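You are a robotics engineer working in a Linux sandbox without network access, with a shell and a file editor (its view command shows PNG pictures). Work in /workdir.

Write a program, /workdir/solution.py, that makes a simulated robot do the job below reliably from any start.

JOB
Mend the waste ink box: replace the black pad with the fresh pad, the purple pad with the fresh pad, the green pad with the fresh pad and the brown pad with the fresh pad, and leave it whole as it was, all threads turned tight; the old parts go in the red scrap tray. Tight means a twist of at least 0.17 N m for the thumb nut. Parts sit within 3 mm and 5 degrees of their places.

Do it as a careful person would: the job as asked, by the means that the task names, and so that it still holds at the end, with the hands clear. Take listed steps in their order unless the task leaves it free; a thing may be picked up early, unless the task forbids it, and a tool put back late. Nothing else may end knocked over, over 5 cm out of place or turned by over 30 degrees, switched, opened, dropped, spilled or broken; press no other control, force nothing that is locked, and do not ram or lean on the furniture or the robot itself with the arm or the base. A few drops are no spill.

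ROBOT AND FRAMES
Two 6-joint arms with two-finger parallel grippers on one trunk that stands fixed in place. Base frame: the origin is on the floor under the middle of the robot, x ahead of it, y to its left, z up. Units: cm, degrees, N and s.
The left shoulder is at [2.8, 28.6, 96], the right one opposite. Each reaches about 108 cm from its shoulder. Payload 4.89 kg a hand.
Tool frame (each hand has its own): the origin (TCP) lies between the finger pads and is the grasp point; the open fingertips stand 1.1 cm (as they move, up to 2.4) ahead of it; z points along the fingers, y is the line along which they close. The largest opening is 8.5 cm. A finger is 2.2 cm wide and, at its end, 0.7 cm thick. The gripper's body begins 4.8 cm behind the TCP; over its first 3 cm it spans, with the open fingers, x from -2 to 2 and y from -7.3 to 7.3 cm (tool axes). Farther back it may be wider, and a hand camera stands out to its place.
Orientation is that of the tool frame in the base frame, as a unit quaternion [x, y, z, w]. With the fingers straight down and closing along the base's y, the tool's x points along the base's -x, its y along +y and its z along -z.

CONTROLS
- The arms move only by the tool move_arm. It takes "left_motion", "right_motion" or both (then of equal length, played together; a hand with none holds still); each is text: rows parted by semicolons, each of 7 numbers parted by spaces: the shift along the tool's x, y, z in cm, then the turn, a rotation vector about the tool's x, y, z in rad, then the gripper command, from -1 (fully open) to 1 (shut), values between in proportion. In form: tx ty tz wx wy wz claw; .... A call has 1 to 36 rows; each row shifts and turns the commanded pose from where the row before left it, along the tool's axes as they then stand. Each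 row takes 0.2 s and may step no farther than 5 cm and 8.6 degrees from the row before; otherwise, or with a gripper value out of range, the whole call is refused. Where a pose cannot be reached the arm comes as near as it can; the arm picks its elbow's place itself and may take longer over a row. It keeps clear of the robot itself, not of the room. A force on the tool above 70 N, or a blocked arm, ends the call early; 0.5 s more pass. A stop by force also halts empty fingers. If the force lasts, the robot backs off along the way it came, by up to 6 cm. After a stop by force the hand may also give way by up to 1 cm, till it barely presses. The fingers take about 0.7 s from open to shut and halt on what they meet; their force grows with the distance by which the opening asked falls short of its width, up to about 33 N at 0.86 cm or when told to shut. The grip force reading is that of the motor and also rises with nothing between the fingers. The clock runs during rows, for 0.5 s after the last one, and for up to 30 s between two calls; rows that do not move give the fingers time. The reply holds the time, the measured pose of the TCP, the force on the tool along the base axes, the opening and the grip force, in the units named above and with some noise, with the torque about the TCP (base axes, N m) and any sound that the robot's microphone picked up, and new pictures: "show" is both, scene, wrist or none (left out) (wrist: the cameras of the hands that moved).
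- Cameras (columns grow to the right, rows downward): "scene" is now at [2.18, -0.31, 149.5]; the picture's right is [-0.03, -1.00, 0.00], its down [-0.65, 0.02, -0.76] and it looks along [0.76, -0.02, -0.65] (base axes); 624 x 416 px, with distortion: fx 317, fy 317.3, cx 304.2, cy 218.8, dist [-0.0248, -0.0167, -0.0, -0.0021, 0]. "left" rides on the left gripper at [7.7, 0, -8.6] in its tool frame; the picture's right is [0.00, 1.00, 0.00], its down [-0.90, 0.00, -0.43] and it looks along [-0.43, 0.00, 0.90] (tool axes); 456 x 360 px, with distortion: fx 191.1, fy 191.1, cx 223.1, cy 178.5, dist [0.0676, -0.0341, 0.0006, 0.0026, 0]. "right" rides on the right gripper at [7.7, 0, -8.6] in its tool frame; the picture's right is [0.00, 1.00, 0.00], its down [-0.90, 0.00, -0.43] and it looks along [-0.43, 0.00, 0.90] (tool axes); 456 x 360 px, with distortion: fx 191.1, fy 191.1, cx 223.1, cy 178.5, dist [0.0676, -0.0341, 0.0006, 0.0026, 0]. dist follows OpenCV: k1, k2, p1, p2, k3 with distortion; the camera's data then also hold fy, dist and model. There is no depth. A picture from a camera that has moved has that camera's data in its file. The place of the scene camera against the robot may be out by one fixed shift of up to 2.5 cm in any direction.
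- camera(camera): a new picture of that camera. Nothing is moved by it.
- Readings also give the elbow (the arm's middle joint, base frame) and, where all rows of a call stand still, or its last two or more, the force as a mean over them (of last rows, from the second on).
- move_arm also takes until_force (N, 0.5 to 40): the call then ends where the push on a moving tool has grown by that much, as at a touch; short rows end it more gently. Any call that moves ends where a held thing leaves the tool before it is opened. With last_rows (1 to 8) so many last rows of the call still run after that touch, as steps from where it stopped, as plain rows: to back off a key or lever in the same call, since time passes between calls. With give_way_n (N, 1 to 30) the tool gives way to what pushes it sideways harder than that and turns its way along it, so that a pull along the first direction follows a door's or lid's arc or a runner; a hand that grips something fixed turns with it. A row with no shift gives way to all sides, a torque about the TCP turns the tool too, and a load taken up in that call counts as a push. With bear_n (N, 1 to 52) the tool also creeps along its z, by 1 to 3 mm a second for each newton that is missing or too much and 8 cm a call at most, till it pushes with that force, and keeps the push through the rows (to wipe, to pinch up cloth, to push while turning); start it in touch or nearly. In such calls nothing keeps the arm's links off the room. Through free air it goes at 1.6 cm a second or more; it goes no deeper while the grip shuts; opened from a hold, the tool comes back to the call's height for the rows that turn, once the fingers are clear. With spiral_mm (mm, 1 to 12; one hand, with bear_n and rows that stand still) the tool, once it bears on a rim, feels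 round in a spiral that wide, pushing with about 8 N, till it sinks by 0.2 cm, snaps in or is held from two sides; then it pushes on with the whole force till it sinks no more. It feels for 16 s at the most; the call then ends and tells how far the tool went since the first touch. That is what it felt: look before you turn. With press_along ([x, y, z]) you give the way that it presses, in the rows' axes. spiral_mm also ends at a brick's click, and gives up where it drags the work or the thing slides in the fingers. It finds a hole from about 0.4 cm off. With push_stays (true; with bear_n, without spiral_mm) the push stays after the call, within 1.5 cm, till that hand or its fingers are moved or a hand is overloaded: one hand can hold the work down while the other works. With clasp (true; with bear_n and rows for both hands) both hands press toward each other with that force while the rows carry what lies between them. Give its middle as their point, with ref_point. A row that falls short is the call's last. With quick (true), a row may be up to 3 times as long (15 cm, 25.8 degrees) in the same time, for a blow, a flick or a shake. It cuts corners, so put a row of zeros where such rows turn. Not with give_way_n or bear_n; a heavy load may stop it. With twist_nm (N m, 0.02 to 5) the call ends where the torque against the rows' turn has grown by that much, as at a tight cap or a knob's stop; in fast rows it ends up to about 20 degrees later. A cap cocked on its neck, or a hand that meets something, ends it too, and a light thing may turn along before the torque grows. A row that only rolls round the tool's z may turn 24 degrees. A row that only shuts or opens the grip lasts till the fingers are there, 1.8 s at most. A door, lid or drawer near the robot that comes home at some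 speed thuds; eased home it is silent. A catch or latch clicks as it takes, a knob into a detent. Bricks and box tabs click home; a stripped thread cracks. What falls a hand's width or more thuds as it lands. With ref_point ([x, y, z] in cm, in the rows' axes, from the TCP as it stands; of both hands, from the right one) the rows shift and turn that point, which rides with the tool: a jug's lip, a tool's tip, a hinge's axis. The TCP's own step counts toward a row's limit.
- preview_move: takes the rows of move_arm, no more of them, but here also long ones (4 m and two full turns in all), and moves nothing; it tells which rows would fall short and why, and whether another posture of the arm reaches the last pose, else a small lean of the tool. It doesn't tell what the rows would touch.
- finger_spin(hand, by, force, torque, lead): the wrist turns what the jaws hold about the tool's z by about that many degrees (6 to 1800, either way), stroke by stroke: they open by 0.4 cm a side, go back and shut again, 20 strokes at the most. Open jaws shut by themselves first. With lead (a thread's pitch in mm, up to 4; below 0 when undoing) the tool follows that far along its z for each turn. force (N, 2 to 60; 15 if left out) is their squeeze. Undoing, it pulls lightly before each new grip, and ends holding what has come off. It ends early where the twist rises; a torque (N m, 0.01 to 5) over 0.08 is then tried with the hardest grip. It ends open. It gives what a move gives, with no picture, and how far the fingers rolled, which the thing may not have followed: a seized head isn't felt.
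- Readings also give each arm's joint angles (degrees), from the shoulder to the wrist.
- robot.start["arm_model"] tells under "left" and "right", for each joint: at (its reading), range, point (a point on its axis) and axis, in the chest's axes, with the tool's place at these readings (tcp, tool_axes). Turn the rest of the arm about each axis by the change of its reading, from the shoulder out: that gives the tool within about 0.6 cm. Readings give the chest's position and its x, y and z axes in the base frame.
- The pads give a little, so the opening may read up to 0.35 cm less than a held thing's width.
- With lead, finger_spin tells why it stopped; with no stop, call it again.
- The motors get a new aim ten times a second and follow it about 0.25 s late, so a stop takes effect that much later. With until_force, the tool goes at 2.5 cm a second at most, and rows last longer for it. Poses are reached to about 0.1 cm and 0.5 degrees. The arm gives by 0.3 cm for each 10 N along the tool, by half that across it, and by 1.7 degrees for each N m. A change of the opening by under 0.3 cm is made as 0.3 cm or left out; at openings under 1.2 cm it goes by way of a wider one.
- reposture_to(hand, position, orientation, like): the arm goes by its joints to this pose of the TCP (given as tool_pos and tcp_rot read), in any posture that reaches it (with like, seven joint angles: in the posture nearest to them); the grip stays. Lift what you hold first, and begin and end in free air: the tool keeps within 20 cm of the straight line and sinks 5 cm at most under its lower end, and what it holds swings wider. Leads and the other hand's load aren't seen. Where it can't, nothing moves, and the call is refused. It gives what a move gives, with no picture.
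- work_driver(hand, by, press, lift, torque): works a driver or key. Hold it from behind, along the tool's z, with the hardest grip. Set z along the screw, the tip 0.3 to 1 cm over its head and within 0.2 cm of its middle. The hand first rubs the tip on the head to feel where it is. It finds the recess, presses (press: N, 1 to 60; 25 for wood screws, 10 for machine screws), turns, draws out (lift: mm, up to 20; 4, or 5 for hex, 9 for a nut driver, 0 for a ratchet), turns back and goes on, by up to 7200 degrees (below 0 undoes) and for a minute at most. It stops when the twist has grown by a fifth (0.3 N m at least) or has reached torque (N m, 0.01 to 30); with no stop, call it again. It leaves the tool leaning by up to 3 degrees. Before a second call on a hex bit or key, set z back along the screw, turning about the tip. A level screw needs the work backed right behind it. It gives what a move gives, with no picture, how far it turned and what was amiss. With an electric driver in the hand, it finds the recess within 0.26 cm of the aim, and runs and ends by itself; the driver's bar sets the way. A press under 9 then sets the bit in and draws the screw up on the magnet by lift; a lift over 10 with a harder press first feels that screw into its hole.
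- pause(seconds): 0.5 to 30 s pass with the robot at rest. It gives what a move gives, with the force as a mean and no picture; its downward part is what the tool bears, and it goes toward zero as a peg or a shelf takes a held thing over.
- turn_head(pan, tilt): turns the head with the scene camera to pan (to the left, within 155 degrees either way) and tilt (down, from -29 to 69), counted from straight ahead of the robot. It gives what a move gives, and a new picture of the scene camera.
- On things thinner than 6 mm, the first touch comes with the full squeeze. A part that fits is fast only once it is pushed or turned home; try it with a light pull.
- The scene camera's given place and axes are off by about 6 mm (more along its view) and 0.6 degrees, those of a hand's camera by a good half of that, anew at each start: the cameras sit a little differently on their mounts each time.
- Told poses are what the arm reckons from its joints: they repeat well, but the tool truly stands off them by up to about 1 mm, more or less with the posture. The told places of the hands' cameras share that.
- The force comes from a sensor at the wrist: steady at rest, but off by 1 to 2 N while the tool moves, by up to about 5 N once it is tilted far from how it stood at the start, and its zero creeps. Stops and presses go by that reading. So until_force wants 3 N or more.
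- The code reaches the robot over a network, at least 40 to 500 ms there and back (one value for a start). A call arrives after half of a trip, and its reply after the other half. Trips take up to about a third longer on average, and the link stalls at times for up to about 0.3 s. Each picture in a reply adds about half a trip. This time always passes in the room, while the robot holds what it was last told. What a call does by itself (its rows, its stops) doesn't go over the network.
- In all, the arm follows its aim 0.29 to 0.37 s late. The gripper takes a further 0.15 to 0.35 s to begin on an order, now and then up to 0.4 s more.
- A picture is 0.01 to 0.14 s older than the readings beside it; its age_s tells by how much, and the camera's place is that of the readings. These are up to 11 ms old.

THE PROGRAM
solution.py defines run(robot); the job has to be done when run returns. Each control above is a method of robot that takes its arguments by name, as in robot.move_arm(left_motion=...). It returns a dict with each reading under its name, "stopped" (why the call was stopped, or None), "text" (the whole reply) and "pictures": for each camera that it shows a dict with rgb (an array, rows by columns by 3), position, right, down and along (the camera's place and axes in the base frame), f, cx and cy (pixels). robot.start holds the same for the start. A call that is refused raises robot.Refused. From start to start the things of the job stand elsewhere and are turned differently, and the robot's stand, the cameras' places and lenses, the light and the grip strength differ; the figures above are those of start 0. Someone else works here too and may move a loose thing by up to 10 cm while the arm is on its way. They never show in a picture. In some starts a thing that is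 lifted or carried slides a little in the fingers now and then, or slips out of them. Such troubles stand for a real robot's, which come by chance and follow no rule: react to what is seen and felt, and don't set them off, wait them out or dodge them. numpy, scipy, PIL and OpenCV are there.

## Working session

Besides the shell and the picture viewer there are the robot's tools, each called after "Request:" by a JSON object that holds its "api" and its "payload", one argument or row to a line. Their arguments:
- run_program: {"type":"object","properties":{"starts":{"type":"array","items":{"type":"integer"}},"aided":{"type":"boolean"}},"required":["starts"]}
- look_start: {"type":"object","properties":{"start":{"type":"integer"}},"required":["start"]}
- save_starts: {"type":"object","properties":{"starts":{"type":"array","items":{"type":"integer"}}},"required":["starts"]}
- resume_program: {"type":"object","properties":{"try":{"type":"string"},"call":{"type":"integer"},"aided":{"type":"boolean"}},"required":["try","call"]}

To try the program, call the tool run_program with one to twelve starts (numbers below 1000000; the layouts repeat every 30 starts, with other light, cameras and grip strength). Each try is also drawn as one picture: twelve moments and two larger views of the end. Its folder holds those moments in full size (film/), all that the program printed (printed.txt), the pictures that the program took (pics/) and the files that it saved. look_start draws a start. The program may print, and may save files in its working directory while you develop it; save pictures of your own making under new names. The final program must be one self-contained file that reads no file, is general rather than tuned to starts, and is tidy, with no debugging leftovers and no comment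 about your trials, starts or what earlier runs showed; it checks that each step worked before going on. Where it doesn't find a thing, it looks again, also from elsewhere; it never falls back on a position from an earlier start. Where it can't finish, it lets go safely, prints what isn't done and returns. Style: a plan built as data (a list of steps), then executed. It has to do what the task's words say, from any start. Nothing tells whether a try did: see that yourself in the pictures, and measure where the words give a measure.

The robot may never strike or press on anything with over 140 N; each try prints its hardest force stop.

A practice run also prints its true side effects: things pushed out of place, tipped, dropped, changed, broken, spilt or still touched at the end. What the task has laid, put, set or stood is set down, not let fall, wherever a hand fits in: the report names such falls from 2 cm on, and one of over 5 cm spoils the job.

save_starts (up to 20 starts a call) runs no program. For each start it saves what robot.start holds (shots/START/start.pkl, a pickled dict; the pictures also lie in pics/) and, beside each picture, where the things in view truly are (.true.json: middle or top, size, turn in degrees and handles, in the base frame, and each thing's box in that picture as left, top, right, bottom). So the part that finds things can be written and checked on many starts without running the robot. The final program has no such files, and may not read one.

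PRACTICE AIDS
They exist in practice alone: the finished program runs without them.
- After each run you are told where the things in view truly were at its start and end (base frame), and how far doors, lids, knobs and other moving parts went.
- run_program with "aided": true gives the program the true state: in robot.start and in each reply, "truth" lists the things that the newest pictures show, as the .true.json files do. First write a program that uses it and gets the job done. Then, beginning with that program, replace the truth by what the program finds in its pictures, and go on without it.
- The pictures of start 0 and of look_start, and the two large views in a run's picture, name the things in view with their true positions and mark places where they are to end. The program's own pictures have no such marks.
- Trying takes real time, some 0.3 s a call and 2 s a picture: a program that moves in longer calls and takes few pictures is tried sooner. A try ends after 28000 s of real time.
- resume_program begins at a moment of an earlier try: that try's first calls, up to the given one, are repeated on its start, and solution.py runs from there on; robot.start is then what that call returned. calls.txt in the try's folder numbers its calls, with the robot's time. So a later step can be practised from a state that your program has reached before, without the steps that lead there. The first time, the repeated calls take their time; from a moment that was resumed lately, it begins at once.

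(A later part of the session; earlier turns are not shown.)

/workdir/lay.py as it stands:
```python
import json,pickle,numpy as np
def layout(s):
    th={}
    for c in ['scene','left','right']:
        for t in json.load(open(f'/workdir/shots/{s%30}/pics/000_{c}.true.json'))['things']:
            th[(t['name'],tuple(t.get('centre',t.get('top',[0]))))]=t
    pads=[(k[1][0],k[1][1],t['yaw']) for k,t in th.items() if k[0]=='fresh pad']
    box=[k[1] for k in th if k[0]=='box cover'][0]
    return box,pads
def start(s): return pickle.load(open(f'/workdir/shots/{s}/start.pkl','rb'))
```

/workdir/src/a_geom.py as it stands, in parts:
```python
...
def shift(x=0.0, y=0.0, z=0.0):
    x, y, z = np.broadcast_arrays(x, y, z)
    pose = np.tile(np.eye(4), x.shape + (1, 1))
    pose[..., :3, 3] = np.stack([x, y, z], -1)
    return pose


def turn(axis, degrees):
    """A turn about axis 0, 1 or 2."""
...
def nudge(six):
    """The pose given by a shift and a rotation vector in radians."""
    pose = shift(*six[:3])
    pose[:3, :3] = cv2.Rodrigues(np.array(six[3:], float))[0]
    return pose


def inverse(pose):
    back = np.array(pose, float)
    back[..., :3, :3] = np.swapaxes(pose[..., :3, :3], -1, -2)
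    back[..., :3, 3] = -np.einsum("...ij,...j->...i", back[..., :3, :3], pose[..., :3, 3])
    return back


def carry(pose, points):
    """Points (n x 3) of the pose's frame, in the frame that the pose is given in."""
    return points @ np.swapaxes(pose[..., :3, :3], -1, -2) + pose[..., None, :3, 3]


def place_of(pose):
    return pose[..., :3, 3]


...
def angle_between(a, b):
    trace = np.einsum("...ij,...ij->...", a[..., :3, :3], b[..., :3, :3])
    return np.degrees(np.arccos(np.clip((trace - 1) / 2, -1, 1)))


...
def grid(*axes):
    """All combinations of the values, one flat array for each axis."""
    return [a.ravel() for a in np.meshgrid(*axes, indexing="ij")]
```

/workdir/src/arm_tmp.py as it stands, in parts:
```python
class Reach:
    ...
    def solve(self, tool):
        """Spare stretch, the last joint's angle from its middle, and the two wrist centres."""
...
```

View /workdir/tmp/a.png

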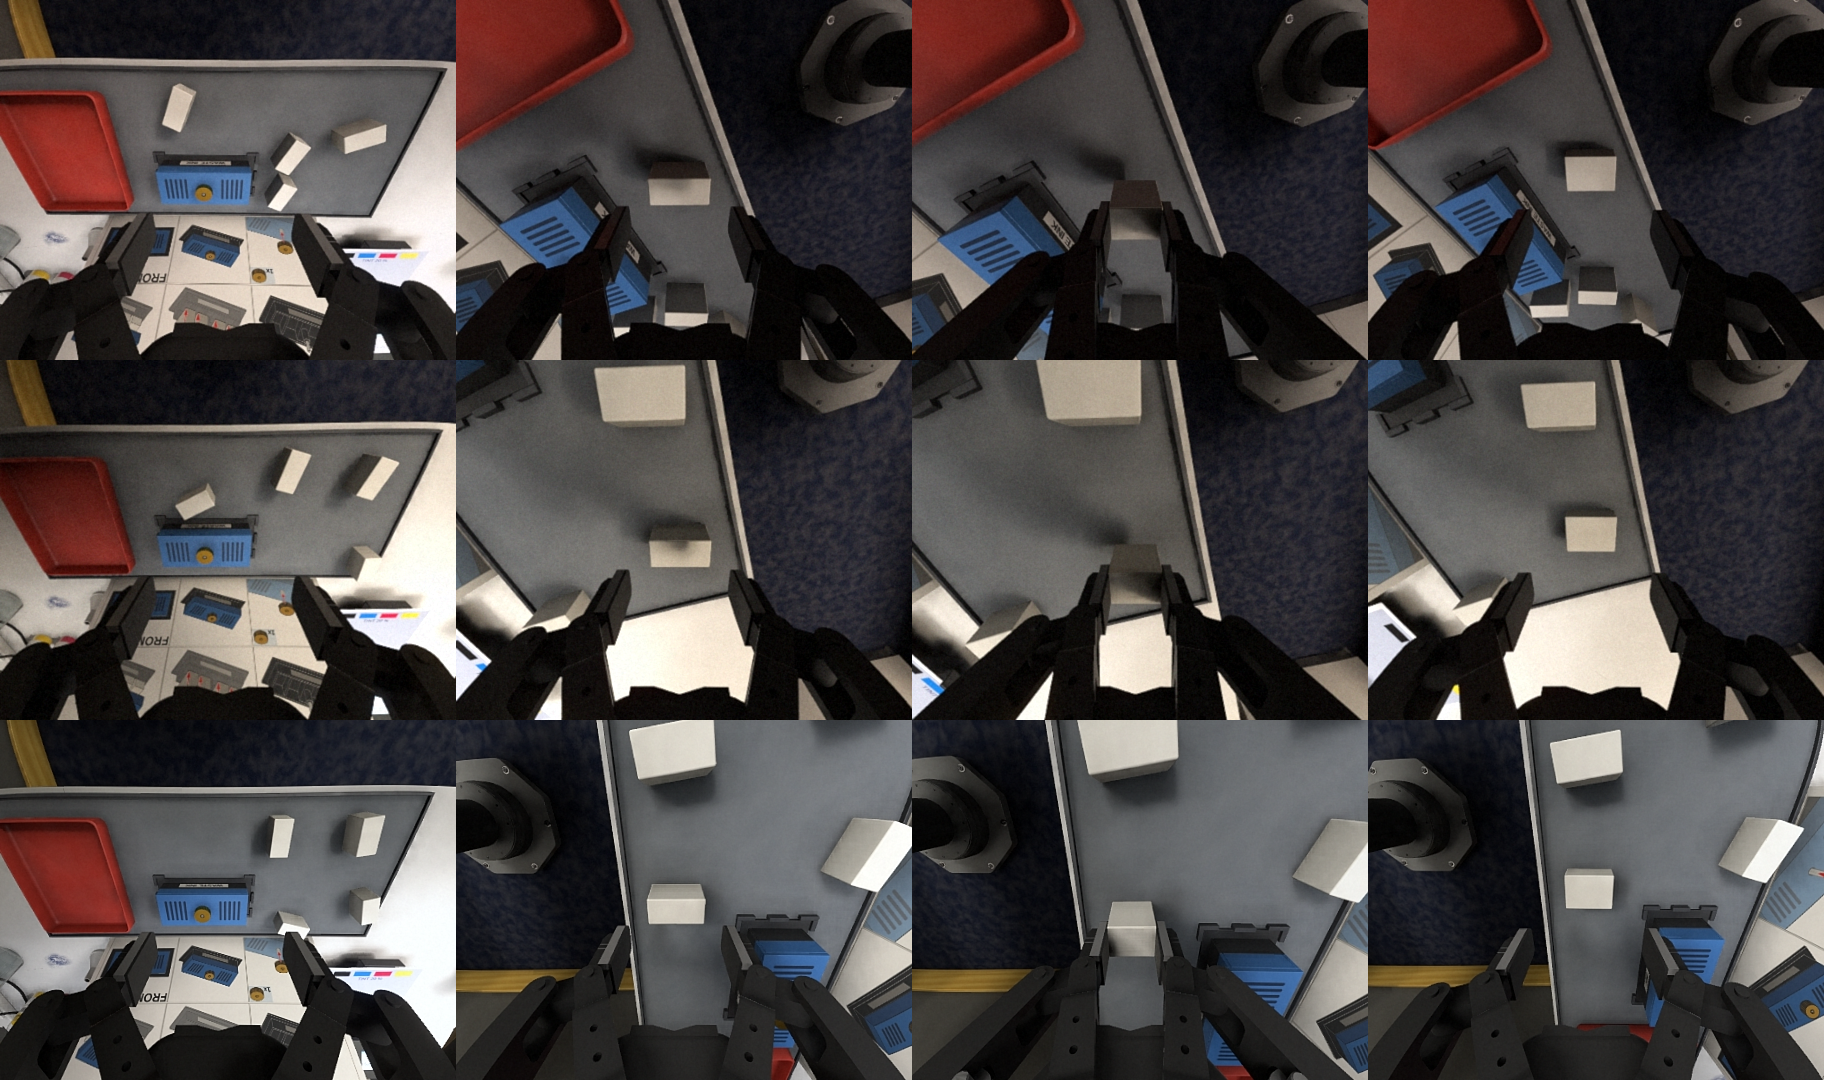

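View /workdir/tmp/b.png

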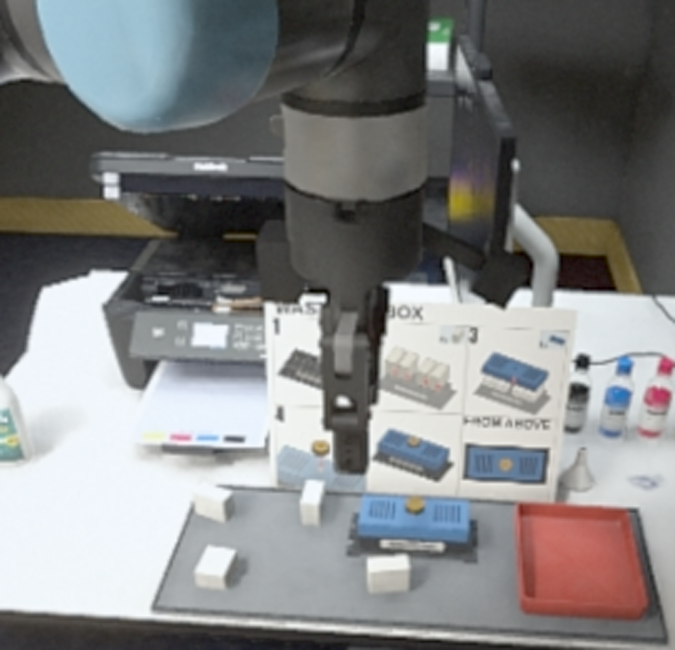

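```bash
cd /workdir; python3 - <<'EOF'
exec(open('src/a_geom.py').read())
from lay import *
for s in list(range(0,30,3)):
    st=start(s); o=[]
    for c in ('scene','left'):
        p=st['pictures'][c]; o.append((p['rgb'].shape[:2],p['f'],p['cx'],p['cy'],np.round(p['dist'],3).tolist()[:2],p['model']))
    p=st['pictures']['left']; print(s,o,np.round(p['position']-st['left_tool_pos'],1),np.round(p['along'],2))
print({start(s)['pictures'][c].get('model') for s in range(30) for c in ('scene','left','right')},{start(s)['pictures'][c]['rgb'].shape for s in range(30) for c in ('scene','left','right')}, sorted(start(s)['pictures']['left']['f'] for s in range(30)))
def ray(f,uv):
    p=list(pickle.load(open(f,'rb'))['pictures'].values())[0]
    n=cv2.undistortPoints(np.array([[uv]],float),np.array([[p['f'],0,p['cx']],[0,p['fy'],p['cy']],[0,0,1]]),p['dist'])[0,0]
    d=n[0]*p['right']+n[1]*p['down']+p['along']; return p['position'],d/np.linalg.norm(d)
def tri(*rs):
    A=sum(np.eye(3)-np.outer(d,d) for o,d in rs); b=sum((np.eye(3)-np.outer(d,d))@o for o,d in rs); return np.linalg.solve(A,b)
a,b='runs/004_start0/a0.pkl','runs/004_start0/a1.pkl'
for u,v in [((206,374),(885-730,429)),((532,375),(1325-730,430)),((205,257),(866-730,272)),((316,257),(1028-730,272)),((205,160),(845-730,122)),((530,160),(1372-730,117))]:
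    print(np.round(tri(ray(a,np.array(u)/1.6),ray(b,np.array(v)/1.6))-[86.7,-3,74.6],1))
EOF
```

```text
0 [((416, 624), 317.0, 304.2, 218.8, [-0.025, -0.017], 'radial'), ((360, 456), 191.1, 223.1, 178.5, [0.068, -0.034], 'radial')] [-7.6  0.   8.6] [ 0.43 -0.   -0.9 ]
3 [((416, 624), 329.5, 304.2, 218.8, [-0.025, -0.017], 'radial'), ((360, 456), 191.1, 223.1, 178.5, [0.068, -0.034], 'radial')] [-7.7  0.   8.6] [ 0.43  0.   -0.9 ]
6 [((416, 624), 366.2, 304.2, 218.8, [-0.025, -0.017], 'radial'), ((360, 456), 191.1, 223.1, 178.5, [0.068, -0.034], 'radial')] [-7.7 -0.   8.6] [ 0.43 -0.   -0.9 ]
9 [((416, 624), 313.7, 304.2, 218.8, [-0.025, -0.017], 'radial'), ((360, 456), 191.1, 223.1, 178.5, [0.068, -0.034], 'radial')] [-7.7 -0.   8.6] [ 0.43  0.   -0.9 ]
12 [((416, 624), 315.7, 304.2, 218.8, [-0.025, -0.017], 'radial'), ((360, 456), 191.1, 223.1, 178.5, [0.068, -0.034], 'radial')] [-7.7  0.1  8.6] [ 0.43 -0.   -0.9 ]
15 [((416, 624), 307.6, 304.2, 218.8, [-0.025, -0.017], 'radial'), ((360, 456), 191.1, 223.1, 178.5, [0.068, -0.034], 'radial')] [-7.7 -0.   8.6] [ 0.43  0.   -0.9 ]
18 [((416, 624), 301.7, 304.2, 218.8, [-0.025, -0.017], 'radial'), ((360, 456), 191.1, 223.1, 178.5, [0.068, -0.034], 'radial')] [-7.7  0.   8.6] [ 0.43 -0.   -0.9 ]
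21 [((416, 624), 301.8, 304.2, 218.8, [-0.025, -0.017], 'radial'), ((360, 456), 191.1, 223.1, 178.5, [0.068, -0.034], 'radial')] [-7.7  0.   8.6] [ 0.43 -0.   -0.9 ]
24 [((416, 624), 310.1, 304.2, 218.8, [-0.025, -0.017], 'radial'), ((360, 456), 191.1, 223.1, 178.5, [0.068, -0.034], 'radial')] [-7.7 -0.   8.6] [ 0.43 -0.   -0.9 ]
27 [((416, 624), 322.9, 304.2, 218.8, [-0.025, -0.017], 'radial'), ((360, 456), 191.1, 223.1, 178.5, [0.068, -0.034], 'radial')] [-7.6  0.   8.7] [ 0.43 -0.   -0.9 ]
{'radial'} {(360, 456, 3), (416, 624, 3)} [191.1, 191.1, 191.1, 191.1, 191.1, 191.1, 191.1, 191.1, 191.1, 191.1, 191.1, 191.1, 191.1, 191.1, 191.1, 191.1, 191.1, 191.1, 191.1, 191.1, 191.1, 191.1, 191.1, 191.1, 191.1, 191.1, 191.1, 191.1, 191.1, 191.1]
[ 16.3 -18.4  25.9]
[16.7 21.8 26. ]
[ 12.9 -18.7  11.9]
[12.6 -5.  12. ]
[  8.8 -17.9   1.3]
[ 9.4 21.2  0.7]
```

```bash
cd /workdir; cat > src/b_shapes.py <<'EOF'
# -------------------------------------------------------------------- shapes

class Block:
    """A solid block that is in the way of hands and of sight."""

    def __init__(self, pose, size):
        self.back, self.half = inverse(pose), np.asarray(size, float) / 2

    def distance(self, points):
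        over = np.abs(points @ self.back[:3, :3].T + self.back[:3, 3]) - self.half
        return np.linalg.norm(np.maximum(over, 0), axis=-1) + np.minimum(over.max(-1), 0)

    def hides(self, eye, points):
        """Whether the block lies between the eye and each point."""
        start = self.back[:3, :3] @ eye + self.back[:3, 3]
        way = (points - eye) @ self.back[:3, :3].T + 1e-9
        near, far = (-self.half - start) / way, (self.half - start) / way
        enter, leave = np.minimum(near, far).max(-1), np.maximum(near, far).min(-1)
        return (enter < leave) & (enter > 0) & (enter < 1 - 0.15 / np.linalg.norm(way, axis=-1))


def skin(low, high, spacing):
    """Points on the surface of a block given by two opposite corners."""
    axes = [np.linspace(a, b, max(2, int(np.ceil(abs(b - a) / spacing)) + 1)) for a, b in zip(low, high)]
    points = np.stack(grid(*axes), -1)
    return points[(np.isclose(points, low) | np.isclose(points, high)).any(1)]


class Shape:
    """What a thing looks like: points on its edges, with the faces that meet there, and on its faces."""

    def __init__(self, size, edges, faces):
        self.size = np.array(size, float)
        self.points, self.along, self.side_a, self.side_b = (np.array(part, float) for part in zip(*edges))
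        self.spots, self.normals = (np.array(part, float) for part in zip(*faces))


def ring(radius, height, count, rim):
    """Edge points of a circle on an end face: its rim, or a hole in it."""
    face = UP * np.sign(height)
    for angle in np.arange(count) * 2 * np.pi / count:
        out = np.array([np.cos(angle), np.sin(angle), 0.0])
        yield out * radius + UP * height, np.cross(UP, out), face, out if rim else face


def cuboid(size, spacing, corner=0.3, hole=None):
    half, axes, edges, faces = np.array(size) / 2, np.eye(3), [], []
    for i, j, k in ((0, 1, 2), (1, 2, 0), (2, 0, 1)):
        reach = half[i] - min(corner, half[i] / 3)
        for a, b, t in itertools.product((-1, 1), (-1, 1), np.linspace(-reach, reach, max(2, round(size[i] / spacing)))):
            edges.append((axes[i] * t + (a * axes[j] + b * axes[k]) * half, axes[i], a * axes[j], b * axes[k]))
        for a, u, v in itertools.product((-1, 1), (-0.7, -0.25, 0.25, 0.7), (-0.7, 0.0, 0.7)):
            faces.append(((a * axes[k] + u * axes[i] + v * axes[j]) * half, a * axes[k]))
    if hole:
        edges += ring(hole, half[2], 8, rim=False)
    return Shape(size, edges, faces)


def disc(size, count, hole):
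    radius, half = size[0] / 2, size[2] / 2
    edges = [edge for z in (-half, half) for edge in (*ring(radius, z, count, True), *ring(hole, z, count // 3, False))]
    faces = [(point, face) for z in (-half, half) for point, _, face, _ in ring(0.65 * radius, z, 8, False)]
    faces += [(point - UP * half, out) for point, _, _, out in ring(radius, half, 12, True)]
    return Shape(size, edges, faces)


# ----------------------------------------------------------------- the hand
# Sizes in the tool's frame.

WIDEST = 8.5
FINGER_HALF = 1.1


def fingertip(opening):
    """How far the fingertips stand ahead of the TCP: they swing on links of 5.68 cm."""
    return np.sqrt(5.68 ** 2 - (opening / 2 - 0.55) ** 2) - 3.21


def hand_parts(opening):
    """Opposite corners of the blocks that make up the fingers and the palm."""
    tip, inner = fingertip(opening), opening / 2
    parts = [((-2.0, -4.0, -7.8), (2.0, 4.0, -4.8))]
    for side in (-1, 1):
        parts += [((-FINGER_HALF, side * inner, tip - 3.8), (FINGER_HALF, side * (inner + 0.75), tip)),
                  ((-1.4, side * inner, tip - 5.5), (1.4, side * (inner + 1.9), tip - 3.3)),
                  ((-2.0, side * max(inner - 0.5, 0.0), -7.8), (2.0, side * (inner / 3 + 5.9), tip - 5.0))]
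    return parts


def hand_skin(opening):
    """Points on the fingers, the palm, the wrist and the camera."""
    points = [skin(low, high, 0.6 if high[0] == FINGER_HALF else 2.2) for low, high in hand_parts(opening)]
    points.append(skin((6.2, -1.6, -10.8), (9.8, 1.6, -7.6), 1.8))
    points += [[point for point, *_ in ring(4.8, z, 10, False)] for z in (-8.0, -11.0, -15.0, -20.0)]
    return np.vstack(points)


EOF
cat > src/c_vision.py <<'EOF'
# -------------------------------------------------------------------- vision

def sample(image, pixels):
    """The image's values at pixels of any shape, interpolated."""
    flat = np.ascontiguousarray(pixels, np.float32).reshape(-1, 2)
    count = len(flat)
    rows = np.resize(flat, (count // 4096 + 1, min(count + 1, 4096), 2))
    values = cv2.remap(image, rows, None, cv2.INTER_LINEAR, borderMode=cv2.BORDER_REPLICATE)
    return values.reshape((-1,) + image.shape[2:])[:count].reshape(pixels.shape[:-1] + image.shape[2:])


def ramp(value, low, high):
    return np.clip((value - low) / (high - low), 0.0, 1.0)


class View:
    """A picture, with its camera's place and the fingers that hide part of it."""

    def __init__(self, picture, fix, tool=None, opening=WIDEST):
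        self.told = shift(*picture["position"])
        self.told[:3, :3] = np.stack([picture["right"], picture["down"], picture["along"]], 1)
        self.fix, self.tool = fix, tool
        self.focal = np.array([picture["f"], picture.get("fy", picture["f"])])
        self.centre = np.array([picture["cx"], picture["cy"]])
        self.lens = np.array(picture.get("dist", np.zeros(5)), float)
        self.rgb = cv2.GaussianBlur(np.asarray(picture["rgb"], np.float32), (0, 0), 0.7)
        self.extent = np.array(self.rgb.shape[1::-1])
        self.grey = np.median(self.rgb.reshape(-1, 3), 0)
        dx, dy = (cv2.Sobel(self.rgb, cv2.CV_32F, a, b, scale=1 / 8) for a, b in ((1, 0), (0, 1)))
        self.slope_x, self.slope_y = dx, dy
        xx, xy, yy = (dx * dx).mean(2), (dx * dy).mean(2), (dy * dy).mean(2)
        self.grain = max(0.5, float(np.sqrt(np.percentile(xx + yy, 40))))
        self.lines = np.dstack([xx - yy, 2 * xy]) / (xx + yy + (1.0 + 1.5 * self.grain) ** 2)[..., None]
        self.clear = np.ones(self.rgb.shape[:2], np.float32)
        self.clear[:3] = self.clear[-3:] = self.clear[:, :3] = self.clear[:, -3:] = 0
        if tool is not None:
            for low, high in hand_parts(opening):
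                outline = self.project(carry(inverse(self.pose) @ tool, skin(low, high, 1.0)))
                outline = outline[outline[:, 0] > -999]
                if len(outline) > 2:
                    cv2.fillConvexPoly(self.clear, cv2.convexHull(outline.round().astype(np.int32)), 0)
            self.clear = cv2.erode(self.clear, np.ones((5, 5)))

    @property
    def pose(self):
        return self.told @ self.fix

    def project(self, points):
        """Pixels of points in the camera's frame; far outside for what the lens doesn't take in."""
        k1, k2, p1, p2, k3 = self.lens
        depth = np.maximum(points[..., 2], 1e-3)
        x, y = points[..., 0] / depth, points[..., 1] / depth
        r2 = np.minimum(x * x + y * y, 99.0)
        gain = 1 + r2 * (k1 + r2 * (k2 + r2 * k3))
        bent = np.stack([x * gain + 2 * p1 * x * y + p2 * (r2 + 2 * x * x),
                         y * gain + 2 * p2 * x * y + p1 * (r2 + 2 * y * y)], -1)
        taken = r2 < 1.25 * ((self.extent / 2 / self.focal) ** 2).sum()
        return np.where(taken[..., None], bent * self.focal + self.centre, -1000.0)

    def pixels(self, points):
        back = inverse(self.pose)
        return self.project(points @ back[:3, :3].T + back[:3, 3])

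    def shows(self, points, blocks=()):
        """Whether points lie in the picture, with neither fingers nor blocks before them."""
        seen = sample(self.clear, self.pixels(points)) > 0.9
        for block in blocks:
            seen &= ~block.hides(place_of(self.pose), points)
        return seen

    def on_level(self, pixel, height):
        """The point of that height which a pixel shows."""
        matrix = np.array([[self.focal[0], 0, self.centre[0]], [0, self.focal[1], self.centre[1]], [0, 0, 1]])
        ray = self.pose[:3, :3] @ np.append(cv2.undistortPoints(np.array([[pixel]], float), matrix, self.lens), 1.0)
        return place_of(self.pose) + ray * (height - self.pose[2, 3]) / ray[2]

    def balance(self, points):
        """Takes the colour at these points, on the grey board, as the measure for all others."""
        colours = sample(self.rgb, self.pixels(points))[self.shows(points)]
        dull = colours[np.ptp(colours, axis=1) < 0.3 * colours.max(1) + 4]
        if len(dull) > 10:
            self.grey = np.median(dull, 0)

    def likeness(self, colour, pixels):
        """How well the pixels show the named colour, from 0 to 1."""
        red, green, blue = np.moveaxis(np.log((sample(self.rgb, pixels) + 6) / (self.grey + 6)), -1, 0)
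        return COLOURS[colour](red, green, blue)

    def facing_edges(self, shape, poses, blocks):
        """Edge points of the shape at these poses, their directions, and whether they are turned to the camera and in view."""
        turned = np.swapaxes(poses[..., :3, :3], -1, -2)
        points = carry(poses, shape.points)
        sight = carry(inverse(poses), place_of(self.pose)[None]) - shape.points
        facing = np.maximum((sight * shape.side_a).sum(-1), (sight * shape.side_b).sum(-1)) > 0
        return points, shape.along @ turned, facing, facing & self.shows(points, blocks)

    def across(self, points, along):
        """Pixels of edge points, and the unit vectors across the edges in the picture."""
        pixels = self.pixels(points)
        run = self.pixels(points + 0.05 * along) - pixels
        return pixels, np.stack([-run[..., 1], run[..., 0]], -1) / (np.linalg.norm(run, axis=-1, keepdims=True) + 1e-9)

    def outline_match(self, shape, poses, blocks=()):
        """For each pose, how well the picture's lines run along the shape's edges."""
        points, along, facing, seen = self.facing_edges(shape, poses, blocks)
        pixels, normal = self.across(points, along)
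        lines = sample(self.lines, pixels)
        agree = lines[..., 0] * (normal[..., 0] ** 2 - normal[..., 1] ** 2) + lines[..., 1] * 2 * normal.prod(-1)
        return (agree * seen).sum(-1) / (0.6 * seen.sum(-1) + 0.4 * facing.sum(-1) + 1e-9)

    def colour_match(self, shape, colour, poses, blocks=()):
        """For each pose, how well the faces in view show the colour; those on top count most."""
        points = carry(poses, shape.spots)
        normals = shape.normals @ np.swapaxes(poses[..., :3, :3], -1, -2)
        sight = place_of(self.pose) - points
        weight = np.maximum((sight * normals).sum(-1) / np.linalg.norm(sight, axis=-1), 0)
        weight = weight * self.shows(points, blocks) * (0.3 + np.maximum(normals[..., 2], 0))
        return (weight * self.likeness(colour, self.pixels(points))).sum(-1) / (weight.sum(-1) + 1e-3)

    def nearest_edges(self, pixels, normal, reach):
        """How far along the normals the picture's edges lie, and how surely (0 where there is none)."""
        steps = np.arange(-reach - 1.0, reach + 1.01, 0.25)
        run = np.stack([normal[:, 1], -normal[:, 0]], -1)
        at = (pixels[:, None, None] + steps[:, None, None] * normal[:, None, None]
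              + np.array([-1.3, 0.0, 1.3])[:, None] * run[:, None, None])
        slope = (sample(self.slope_x, at) * normal[:, 0, None, None, None]
                 + sample(self.slope_y, at) * normal[:, 1, None, None, None]).mean(2)
        strength = cv2.GaussianBlur(np.sqrt((slope ** 2).mean(-1)), (9, 1), 1.6)
        before, here, after = strength[:, :-2], strength[:, 1:-1], strength[:, 2:]
        sure = here ** 2 / (here ** 2 + (0.8 + 1.2 * self.grain) ** 2)
        merit = (sure * here ** 0.3 * np.exp(-(steps[1:-1] / reach) ** 2)
                 * (here >= before) * (here > after) * (np.abs(steps[1:-1]) <= reach))
        pick = np.arange(len(pixels)), merit.argmax(1)
        bend = np.minimum(before[pick] - 2 * here[pick] + after[pick], -1e-6)
        offset = steps[1:-1][pick[1]] + 0.25 * np.clip(0.5 * (before[pick] - after[pick]) / bend, -0.5, 0.5)
        return offset, sure[pick] * (merit[pick] > 0)


# Each takes the logarithms of red, green and blue against those of the board.
COLOURS = {
    "white": lambda r, g, b: ramp(g, -0.15, 0.4) * ramp(r - g, 0.35, 0.2) * ramp(g - b, 0.55, 0.35) * ramp(b - r, 0.25, 0.1),
    "blue": lambda r, g, b: ramp(b - r, 0.2, 0.5),
    "yellow": lambda r, g, b: ramp(g - b, 0.3, 0.6) * ramp(r - g, -0.25, -0.05) * ramp(r - g, 0.8, 0.6),
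    "red": lambda r, g, b: ramp(r - g, 0.55, 0.85),
    "black": lambda r, g, b: ramp(g, -0.15, -0.45) * ramp(np.abs(r - g) + np.abs(b - g), 0.4, 0.2),
    "purple": lambda r, g, b: ramp(np.minimum(r, b) - g, 0.1, 0.3),
    "green": lambda r, g, b: ramp(g - np.maximum(r, b), 0.08, 0.25),
    "brown": lambda r, g, b: ramp(r - g, 0.15, 0.3) * ramp(g - b, 0.1, 0.25) * ramp(r - g, 0.85, 0.6),
}


def fit_edges(scene, doubt, reaches=(4.0, 3.0, 2.0, 1.5, 1.5)):
    """Finds the numbers that lay shapes best on the edges in pictures.

    scene(numbers) lists (view, shape, pose, blocks); doubt is each number's likely distance from 0.
    Returns the numbers, the share of the edges in view that were met, and the share that was in view."""
    numbers = np.zeros(len(doubt))
    met = in_view = 0.0
    for reach in reaches:
        aims, facing_count = [], 0
        for view, shape, pose, blocks in scene(numbers):
            points, along, facing, seen = view.facing_edges(shape, pose, blocks)
            facing_count += facing.sum()
            pixels, normal = view.across(points[seen], along[seen])
            offset, sure = view.nearest_edges(pixels, normal, reach) if seen.any() else (np.zeros(0), np.zeros(0))
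            aims.append((shape.points[seen], pixels + offset[:, None] * normal, normal, sure))

        def misses(trial):
            return np.concatenate([((view.pixels(carry(pose, points)) - edge) * normal).sum(-1)
                                   for (view, _, pose, _), (points, edge, normal, _) in zip(scene(trial), aims)])

        sure = np.concatenate([aim[3] for aim in aims])
        if len(sure) < 8:
            return numbers, 0.0, 0.0
        miss = misses(numbers)
        slopes = np.stack([(misses(numbers + step) - miss) / step.sum() for step in np.diag(doubt) * 0.01], 1)
        change = np.zeros(len(doubt))
        for width in (reach, reach / 2, reach / 3, reach / 4):
            weight = sure / (1 + ((miss + slopes @ change) / width) ** 2) / 0.8 ** 2
            change = -np.linalg.solve(slopes.T @ (weight[:, None] * slopes) + np.diag(1 / np.square(doubt)),
                                      slopes.T @ (weight * miss) + numbers / np.square(doubt))
        numbers = numbers + change
        met = float((sure * np.exp(-((miss + slopes @ change) / 0.9) ** 2)).mean())
        in_view = len(sure) / facing_count
    return numbers, met, in_view


def settle(views, shape, pose, doubt, blocks=(), frame=None, **how):
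    """Refines a pose from pictures. doubt is in cm and degrees along the frame's axes, about the thing's middle."""
    pivot = np.eye(4) if frame is None else frame.copy()
    pivot[:3, 3] = place_of(pose)
    rest = inverse(pivot) @ pose
    doubt = np.array(doubt) * np.repeat([1.0, np.pi / 180], 3)
    free = np.eye(6)[:, doubt > 0]

    def scene(numbers):
        moved = pivot @ nudge(free @ numbers) @ rest
        return [(view, shape, moved, blocks) for view in views]

    numbers, met, in_view = fit_edges(scene, doubt[doubt > 0], **how)
    return scene(numbers)[0][2], met, in_view


EOF
cat > vt.py <<'EOF'
# offline helpers
import glob,pickle,time,sys
for f in ('a_geom','b_shapes','c_vision'): exec(open(f'/workdir/src/{f}.py').read())
from lay import *
def tool_of(r,h):
    T=shift(*r[h+'_tool_pos']); T[:3,:3]=Rotation.from_quat(r[h+'_tcp_rot']).as_matrix(); return T
def load(f,fix=None):
    r=pickle.load(open(f,'rb')); h=r['hand']
    v=View(r['pictures'][h],np.eye(4) if fix is None else fix,tool_of(r,h),r[h+'_width']); v.reply=r; return v
def draw(v,items=(),s=2,crop=None,gamma=0.7):
    im=cv2.resize((255*(v.rgb[:,:,::-1]/255)**gamma).astype(np.uint8),None,fx=s,fy=s,interpolation=cv2.INTER_CUBIC)
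    cs,_=cv2.findContours(cv2.resize((v.clear<.5).astype(np.uint8),None,fx=s,fy=s,interpolation=0),cv2.RETR_LIST,cv2.CHAIN_APPROX_SIMPLE)
    cv2.drawContours(im,cs,-1,(255,0,255),1)
    for shape,pose in items:
        p,a,f,seen=v.facing_edges(shape,pose,())
        for q in v.pixels(p[seen]): cv2.circle(im,tuple(np.round((q+.5)*s*16-8).astype(int)),16,(0,255,0),-1,cv2.LINE_AA,4)
    if crop: im=im[crop[1]*s:crop[3]*s,crop[0]*s:crop[2]*s]
    return im
EOF
cat > t2.py <<'EOF'
exec(open('vt.py').read())
COVER=cuboid((5.8,14,2.1),0.4); NUT=disc((2.4,2.4,1.4),24,0.3)
fixes={}
for s in (1,2,3,7,8,16):
    vs=[load(f) for f in sorted(glob.glob(f'runs/009_start{s}/0[0-4]*.pkl'))]
    b,pads=layout(s); B0=shift(b[0],b[1],74.6)
    def scene(n):
        B=B0@nudge([n[0],n[1],n[2],0,0,n[3]]); fix=nudge(n[6:])
        C=B@shift(n[4],n[5],3.65); N=B@shift(0,0,5.4)
        for v in vs: v.fix=fix
        nb=[Block(N,(2.6,2.6,1.4))]
        return [(v,COVER,C,nb) for v in vs]+[(v,NUT,N,()) for v in vs]
    t=time.time()
    d=np.array([1,1,1,.05,.1,.1,.4,.4,.4,.007,.007,.007])
    n,met,iv=fit_edges(scene,d,(7,6,5,4,3,2,1.5,1.5))
    print(s,np.round(n[:6],3),np.round(n[6:9],3),np.round(np.degrees(n[9:]),2),round(met,2),round(iv,2),'%.2fs'%(time.time()-t),'grain',round(vs[0].grain,2))
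    it=scene(n); fixes[s]=vs[0].fix
    for v,sh,P,bl in it[:5]:
        Q,m,i=settle([v],sh,P,(1,1,1,0,0,5),bl); print('     ',np.round(place_of(Q)-place_of(P),3),round(angle_between(P,Q),2),round(m,2))
    if s==7: cv2.imwrite('tmp/a.png',np.hstack([draw(vs[k],[(x[1],x[2]) for x in it if x[0] is vs[k]]) for k in (1,4)]))
pickle.dump(fixes,open('fixes.pkl','wb'))
EOF
python3 t2.py
```

```text
1 [-0.114 -0.047 -0.112 -0.002 -0.023  0.056] [ 0.018 -0.185  0.119] [-0.38 -0.02 -0.14] 0.74 0.99 0.16s grain 1.31
      [-0.033 -0.009  0.01 ] 0.05 0.8
      [-0.006 -0.002 -0.024] 0.04 0.71
      [ 0.     0.038 -0.006] 0.03 0.8
      [ 0.006 -0.017  0.004] 0.01 0.81
      [ 0.004 -0.007  0.025] 0.01 0.9
2 [ 0.085 -0.004  1.373  0.002 -0.021  0.043] [-0.046  0.837 -0.309] [-0.45 -0.2  -0.2 ] 0.68 0.99 0.16s grain 1.28
      [-0.053  0.003  0.043] 0.06 0.85
      [ 0.013  0.003 -0.014] 0.1 0.69
      [ 0.003 -0.001  0.001] 0.02 0.9
      [0.    0.005 0.034] 0.04 0.91
      [-0.006  0.075 -0.153] 0.18 0.57
3 [ 0.027 -0.013 -0.132  0.003 -0.023  0.045] [ 0.104 -0.097 -0.022] [ 0.01 -0.03 -0.19] 0.74 0.99 0.15s grain 0.93
      [-0.073  0.012  0.104] 0.01 0.82
      [-0.017 -0.005 -0.018] 0.06 0.73
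      [ 0.006  0.022 -0.003] 0.07 0.83
      [ 0.007 -0.022 -0.009] 0.04 0.79
      [-0.002 -0.005  0.017] 0.01 0.88
7 [-0.054 -0.001 -0.078  0.004 -0.031  0.029] [ 0.065 -0.2   -0.003] [ 0.38 -0.25 -0.21] 0.71 0.99 0.15s grain 1.41
      [ 0.009  0.019 -0.012] 0.1 0.83
      [-0.009 -0.006 -0.021] 0.15 0.75
      [ 0.008  0.052 -0.024] 0.09 0.7
      [-0.006 -0.009 -0.007] 0.02 0.78
      [0.007 0.005 0.013] 0.08 0.8
8 [-0.043 -0.099 -0.105 -0.007 -0.019  0.066] [-0.092  0.212 -0.102] [-0.26  0.04  0.21] 0.77 0.99 0.16s grain 0.99
      [ 0.    -0.036 -0.037] 0.2 0.82
      [-0.011  0.01  -0.   ] 0.07 0.85
      [-0.013  0.024 -0.032] 0.01 0.89
      [ 0.006 -0.005  0.017] 0.01 0.84
      [ 0.015 -0.009  0.027] 0.1 0.91
16 [ 9.400e-02 -3.000e-02 -1.501e+00 -1.000e-03 -2.400e-02  5.100e-02] [ 0.164 -0.696  0.235] [0.22 0.32 0.22] 0.72 0.99 0.15s grain 0.95
      [ 0.07  -0.019 -0.099] 0.02 0.88
      [-0.015 -0.     0.005] 0.02 0.89
      [ 0.008  0.085 -0.1  ] 0.07 0.73
      [ 0.002 -0.016 -0.029] 0.01 0.8
      [ 0.004 -0.044  0.135] 0.07 0.66
```

View /workdir/tmp/a.png

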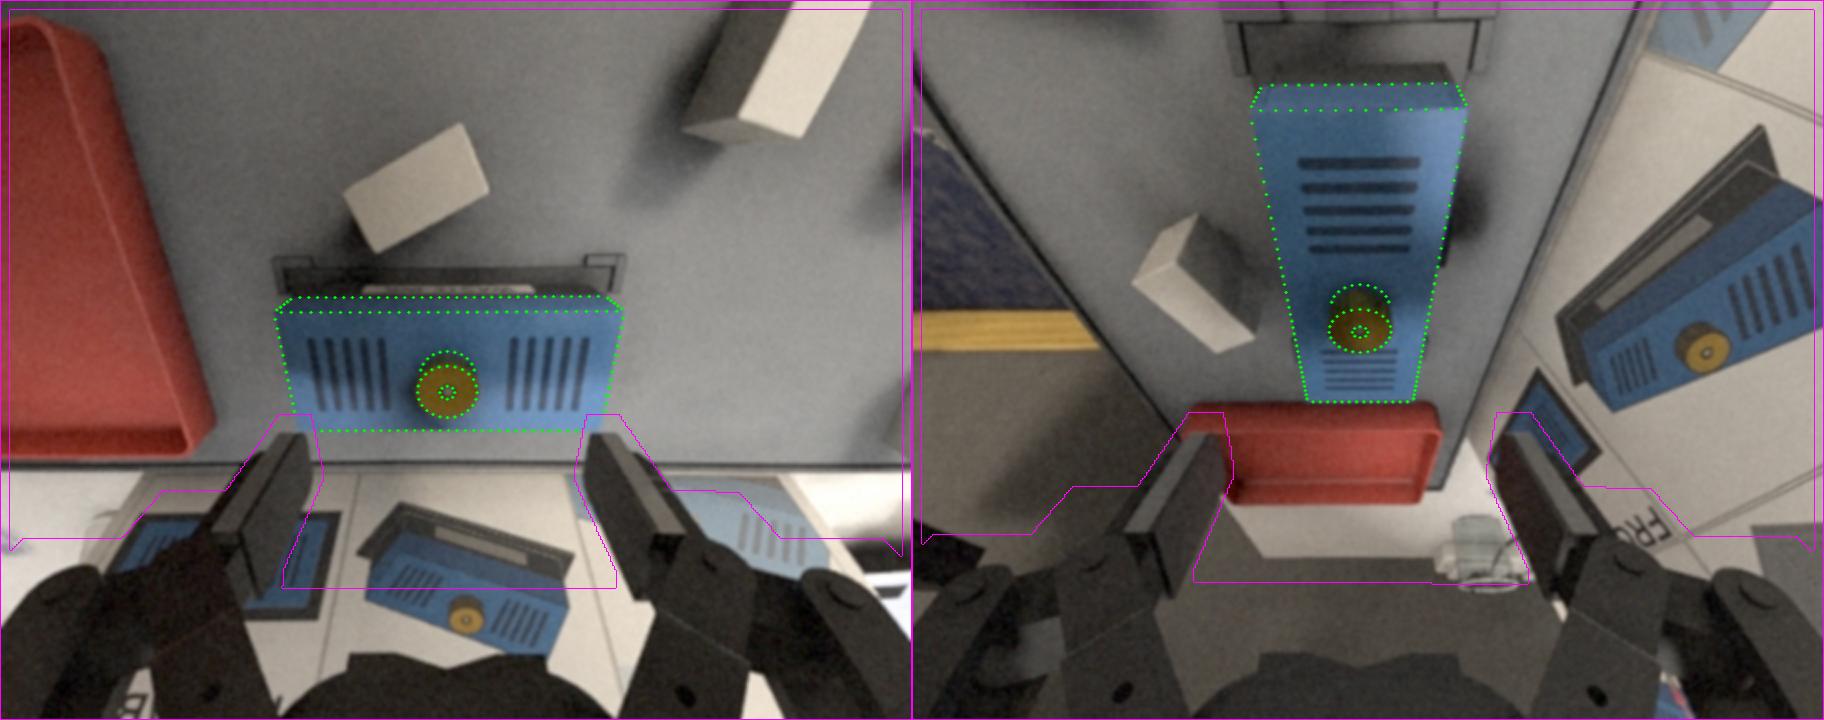

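```bash
cd /workdir; python3 - <<'EOF'
s=open('src/b_shapes.py').read()
s=s.replace("parts = [((-2.0, -4.0, -7.8), (2.0, 4.0, -4.8))]","parts = [((-0.9, -4.0, -7.8), (0.9, 4.0, -4.8))]")
s=s.replace("((-1.4, side * inner, tip - 5.5), (1.4, side * (inner + 1.9), tip - 3.3))","((-1.3, side * inner, tip - 5.5), (1.3, side * (inner + 1.9), tip - 3.5))")
s=s.replace("((-2.0, side * max(inner - 0.5, 0.0), -7.8), (2.0, side * (inner / 3 + 5.9), tip - 5.0))","((-1.8, side * inner, -7.8), (1.8, side * (inner / 3 + 5.9), tip - 5.5))")
open('src/b_shapes.py','w').write(s)
EOF
cat > src/d_things.py <<'EOF'
# ------------------------------------------------------------------- the kit
# The box's frame has its origin on the board under the stud, x away from the robot and y along the box.

BENCH_HEIGHT = 74.6                      # a first guess for the board's face; it is measured by touch
BOARD_LOW, BOARD_HIGH = np.array([-15.5, -30.5]), np.array([8.5, 30.5])
RIM_HEIGHT = 2.6
STUD_TOP = 6.1
TRAY_FLOOR = 0.4
BAYS = [shift(0, y, 2.3) for y in (-5.35, -2.2, 2.2, 5.35)]
COVER_SEAT = shift(0, 0, 3.65)
NUT_SEAT = shift(0, 0, 5.4)
PITCH = 0.1
UPRIGHT, ON_FLANK, ON_END = np.eye(4), turn(0, 90), turn(1, 90)


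class Kind:
    """A sort of thing: its size, its looks, and the ways in which it can lie."""

    def __init__(self, size, rests, spacing, hole=None, round_=False, soft=False):
        self.size, self.rests, self.round, self.soft = np.array(size), rests, round_, soft
        self.spacing, self.hole = spacing, hole
        self.fine, self.coarse = self.shape(self.size), self.shape(self.size, 2.5)
        self.skin = self.fine.points if round_ else skin(-self.size / 2, self.size / 2, 0.85)

    def shape(self, size, thinning=1.0):
        if self.round:
            return disc(size, round(24 / thinning ** 0.5), self.hole)
        return cuboid(size, self.spacing * thinning, max(0.3, self.spacing * 2 - 0.5), self.hole)

    def height(self, pose):
        return np.abs(pose[..., 2, :3]) @ self.size


PAD = Kind((5.0, 2.5, 3.8), [UPRIGHT, ON_FLANK, ON_END], 0.35, soft=True)
COVER = Kind((5.8, 14.0, 2.1), [UPRIGHT], 0.5, hole=0.36)
NUT = Kind((2.4, 2.4, 1.4), [UPRIGHT, ON_FLANK], 0.3, hole=0.28, round_=True)
TRAY = Kind((19.0, 15.0, 2.8), [UPRIGHT], 1.1)


def best_apart(poses, scores, count, apart):
    """The best poses, leaving out near copies of better ones."""
    chosen, scores = [], np.array(scores, float)
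    while len(chosen) < count and len(scores) and scores.max() > -np.inf:
        best = poses[scores.argmax()]
        chosen.append(best)
        alike = np.abs((poses[:, :3, :3] * best[:3, :3]).sum(1)).min(1) > 0.9
        scores[alike & (np.linalg.norm(place_of(poses) - place_of(best), axis=1) < apart)] = -np.inf
    return chosen


def sightings(views, kind, colour, floor, blocks=(), count=5, yaws=np.arange(0.0, 180.0, 9.0)):
    """Looks for things that rest on these floor points. Returns (merit, pose), the best first."""
    poses = []
    for rest in kind.rests:
        height = kind.height(rest)
        tops = floor[:, None] + UP * height + np.array([[1, 0, 0], [-1, 0, 0], [0, 1, 0], [0, -1, 0]]) * kind.size[:2].min() * 0.3
        shown = np.max([(view.likeness(colour, view.pixels(tops)) * view.shows(tops, blocks)).mean(1) for view in views], 0)
        spots = floor[shown > 0.3] + UP * height / 2
        turns = turn(2, [0.0] if kind.round and rest is UPRIGHT else yaws) @ rest
        poses.append((shift(*spots.T)[:, None] @ turns).reshape(-1, 4, 4))
    poses = np.concatenate(poses)
    if not len(poses):
        return []
    rough = np.concatenate([np.mean([view.outline_match(kind.coarse, batch) for view in views], 0)
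                            for batch in np.array_split(poses, len(poses) // 4000 + 1)])
    poses = poses[np.argsort(-rough)[:600 * count]]
    scores = np.mean([view.outline_match(kind.coarse, poses, blocks) + 0.4 * view.colour_match(kind.coarse, colour, poses, blocks)
                      for view in views], 0)
    found = [judge(views, kind, colour, pose, (0.5, 0.5, 0.15, 0, 0, 6), blocks)
             for pose in best_apart(poses, scores, 3 * count, 0.8)]
    return sorted(found, key=lambda sighting: -sighting[0])


def judge(views, kind, colour, pose, doubt, blocks=()):
    """Refines a pose and tells, from 0 to 1, how well the pictures bear it out."""
    pose, met, in_view = settle(views, kind.fine, pose, doubt, blocks, reaches=(3.0, 2.0, 1.5))
    hue = np.max([view.colour_match(kind.fine, colour, pose, blocks) for view in views])
    return met * (0.5 + 0.5 * ramp(hue, 0.05, 0.5)) * (0.5 + 0.5 * ramp(in_view, 0.15, 0.6)), pose


EOF
sed -i "s/'c_vision')/'c_vision','d_things')/" vt.py
cat > t3.py <<'EOF'
exec(open('vt.py').read())
fixes=pickle.load(open('fixes.pkl','rb')); fixes[2]=fixes[16]=np.eye(4)
def tpose(t):
    return shift(*t['centre'])@turn(2,t['yaw']+90)
ims=[]
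for s in (1,2,3,7,8,16):
    b,pads=layout(s); B=shift(b[0],b[1],74.6)
    gx,gy=grid(np.arange(-15.5,8.5,.3),np.arange(-30.5,30.5,.3)); floor=carry(B,np.stack([gx,gy,0*gx],1))
    blocks=[Block(B@shift(0,0,2.35),(5.8,14,4.7))]
    for f in sorted(glob.glob(f'runs/009_start{s}/0[0589]*.pkl')):
        v=load(f,fixes[s]); v.balance(floor[::37]); t=time.time()
        r=sightings([v],PAD,'white',floor,blocks)
        tr=[t for t in v.reply['truth'] if t['name']=='fresh pad']
        keep=[]
        for m,p in r:
            if all(np.linalg.norm(place_of(p)-place_of(q))>2.2 for _,q in keep): keep.append((m,p))
        o=[]
        for m,p in keep[:6]:
            u=min(tr,key=lambda u:np.linalg.norm(u['centre']-place_of(p)))
            o.append('%.2f:%.2f%s'%(m,np.linalg.norm(u['centre']-place_of(p)),'' if abs(PAD.height(p)-(u['foot_top_z'][1]-u['foot_top_z'][0]))<.3 else '!'))
        print(s,f[-12:-4],len(tr),'%.1fs'%(time.time()-t),o)
        if '00_' in f:
            t=time.time();r=sightings([v],TRAY,'red',floor[::3],blocks,count=1); print('    tray %.1fs'%(time.time()-t),[(round(m,2),np.round(place_of(inverse(B)@p),2).tolist()) for m,p in r[:2]])
            ims.append(draw(v,[(PAD.fine,p) for m,p in keep if m>.45]+[(TRAY.fine,r[0][1])],crop=(0,50,456,240)))
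cv2.imwrite('tmp/a.png',np.vstack([np.hstack(ims[i:i+2]) for i in (0,2,4)]))
EOF
python3 t3.py
```

```text
1 /00_over 4 5.4s ['0.83:0.19', '0.82:0.19', '0.72:0.22', '0.65:0.20', '0.50:3.14!']
    tray 0.4s [(np.float64(0.64), [-3.62, -21.3, 1.3]), (np.float64(0.56), [-6.02, -20.74, 1.45])]
1 05_hover 4 1.8s ['0.87:0.30', '0.72:0.27', '0.62:17.24', '0.57:17.01!', '0.49:14.77!']
1 8_fallen 4 2.1s ['0.87:0.15', '0.84:0.09', '0.80:0.21', '0.54:2.36!', '0.50:2.49!', '0.40:19.93']
1 /09_over 4 4.7s ['0.81:0.19', '0.81:0.19', '0.78:0.20', '0.61:0.19', '0.54:3.66!']
2 /00_over 4 4.4s ['0.94:0.71', '0.76:1.00', '0.75:0.87', '0.72:0.55', '0.60:5.50!']
    tray 0.3s [(np.float64(0.59), [-2.83, -21.52, 1.28]), (np.float64(0.56), [-3.99, -21.5, 1.32])]
2 05_hover 4 2.0s ['0.80:0.64', '0.76:0.58', '0.42:2.35!', '0.37:2.03!']
2 8_fallen 4 2.3s ['0.78:0.64', '0.71:0.92', '0.71:0.57', '0.29:3.19!']
2 /09_over 4 4.8s ['0.93:0.71', '0.77:0.87', '0.71:1.01', '0.60:5.89!', '0.37:6.04!']
3 /00_over 4 5.3s ['0.83:0.12', '0.78:0.13', '0.64:0.15', '0.63:0.18', '0.49:2.51!']
    tray 0.4s [(np.float64(0.6), [-5.71, -20.78, 1.42]), (np.float64(0.55), [-3.32, -20.85, 1.32])]
3 05_hover 4 2.0s ['0.87:0.24', '0.62:11.99!', '0.55:15.79!', '0.39:15.39', '0.35:12.87']
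3 8_fallen 4 2.5s ['0.82:0.18', '0.71:0.27', '0.58:14.12!', '0.55:12.02']
3 /09_over 4 5.1s ['0.81:0.14', '0.79:0.13', '0.67:0.17', '0.63:0.20', '0.55:2.55!']
7 /00_over 4 5.2s ['0.74:0.12', '0.72:0.19', '0.63:0.20', '0.60:0.26', '0.53:6.69!', '0.35:4.94']
    tray 0.3s [(np.float64(0.54), [-3.4, -21.29, 1.38]), (np.float64(0.53), [-3.4, -20.88, 1.38])]
7 05_hover 4 1.8s ['0.84:0.19', '0.64:0.18']
7 8_fallen 4 1.8s ['0.84:0.20', '0.71:0.14']
7 /09_over 4 4.6s ['0.79:0.12', '0.75:0.23', '0.72:0.18', '0.68:0.26', '0.54:7.01!']
8 /00_over 4 4.5s ['0.87:0.14', '0.79:0.20', '0.69:0.11', '0.66:0.19', '0.56:7.74!', '0.30:7.85!']
    tray 0.3s [(np.float64(0.65), [-3.61, -21.34, 1.24]), (np.float64(0.58), [-6.0, -20.73, 1.41])]
8 05_hover 4 2.3s ['0.88:0.31', '0.74:0.23', '0.58:0.20', '0.38:4.29!', '0.32:7.43']
8 8_fallen 4 2.1s ['0.87:0.35', '0.78:0.22', '0.75:0.23', '0.74:0.29', '0.54:2.54', '0.41:2.61!']
8 /09_over 4 4.4s ['0.88:0.09', '0.72:0.20', '0.67:0.22', '0.64:0.05', '0.55:8.39!', '0.38:7.45!']
16 /00_over 4 4.8s ['0.62:7.41', '0.56:5.14!', '0.55:0.76', '0.53:0.99', '0.53:8.11!', '0.52:0.95']
    tray 0.3s [(np.float64(0.71), [-2.79, -21.11, 1.48]), (np.float64(0.56), [-2.75, -20.46, 1.42])]
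16 05_hover 4 2.2s ['0.68:1.45!', '0.66:1.18!', '0.66:0.60', '0.44:2.45!', '0.35:11.59']
16 8_fallen 4 2.6s ['0.60:0.57', '0.59:0.72', '0.58:0.94!', '0.36:11.39', '0.36:2.09!']
16 /09_over 4 4.7s ['0.60:6.53!', '0.58:0.97', '0.54:8.67!', '0.52:1.03!', '0.47:0.77', '0.29:2.49!']
```

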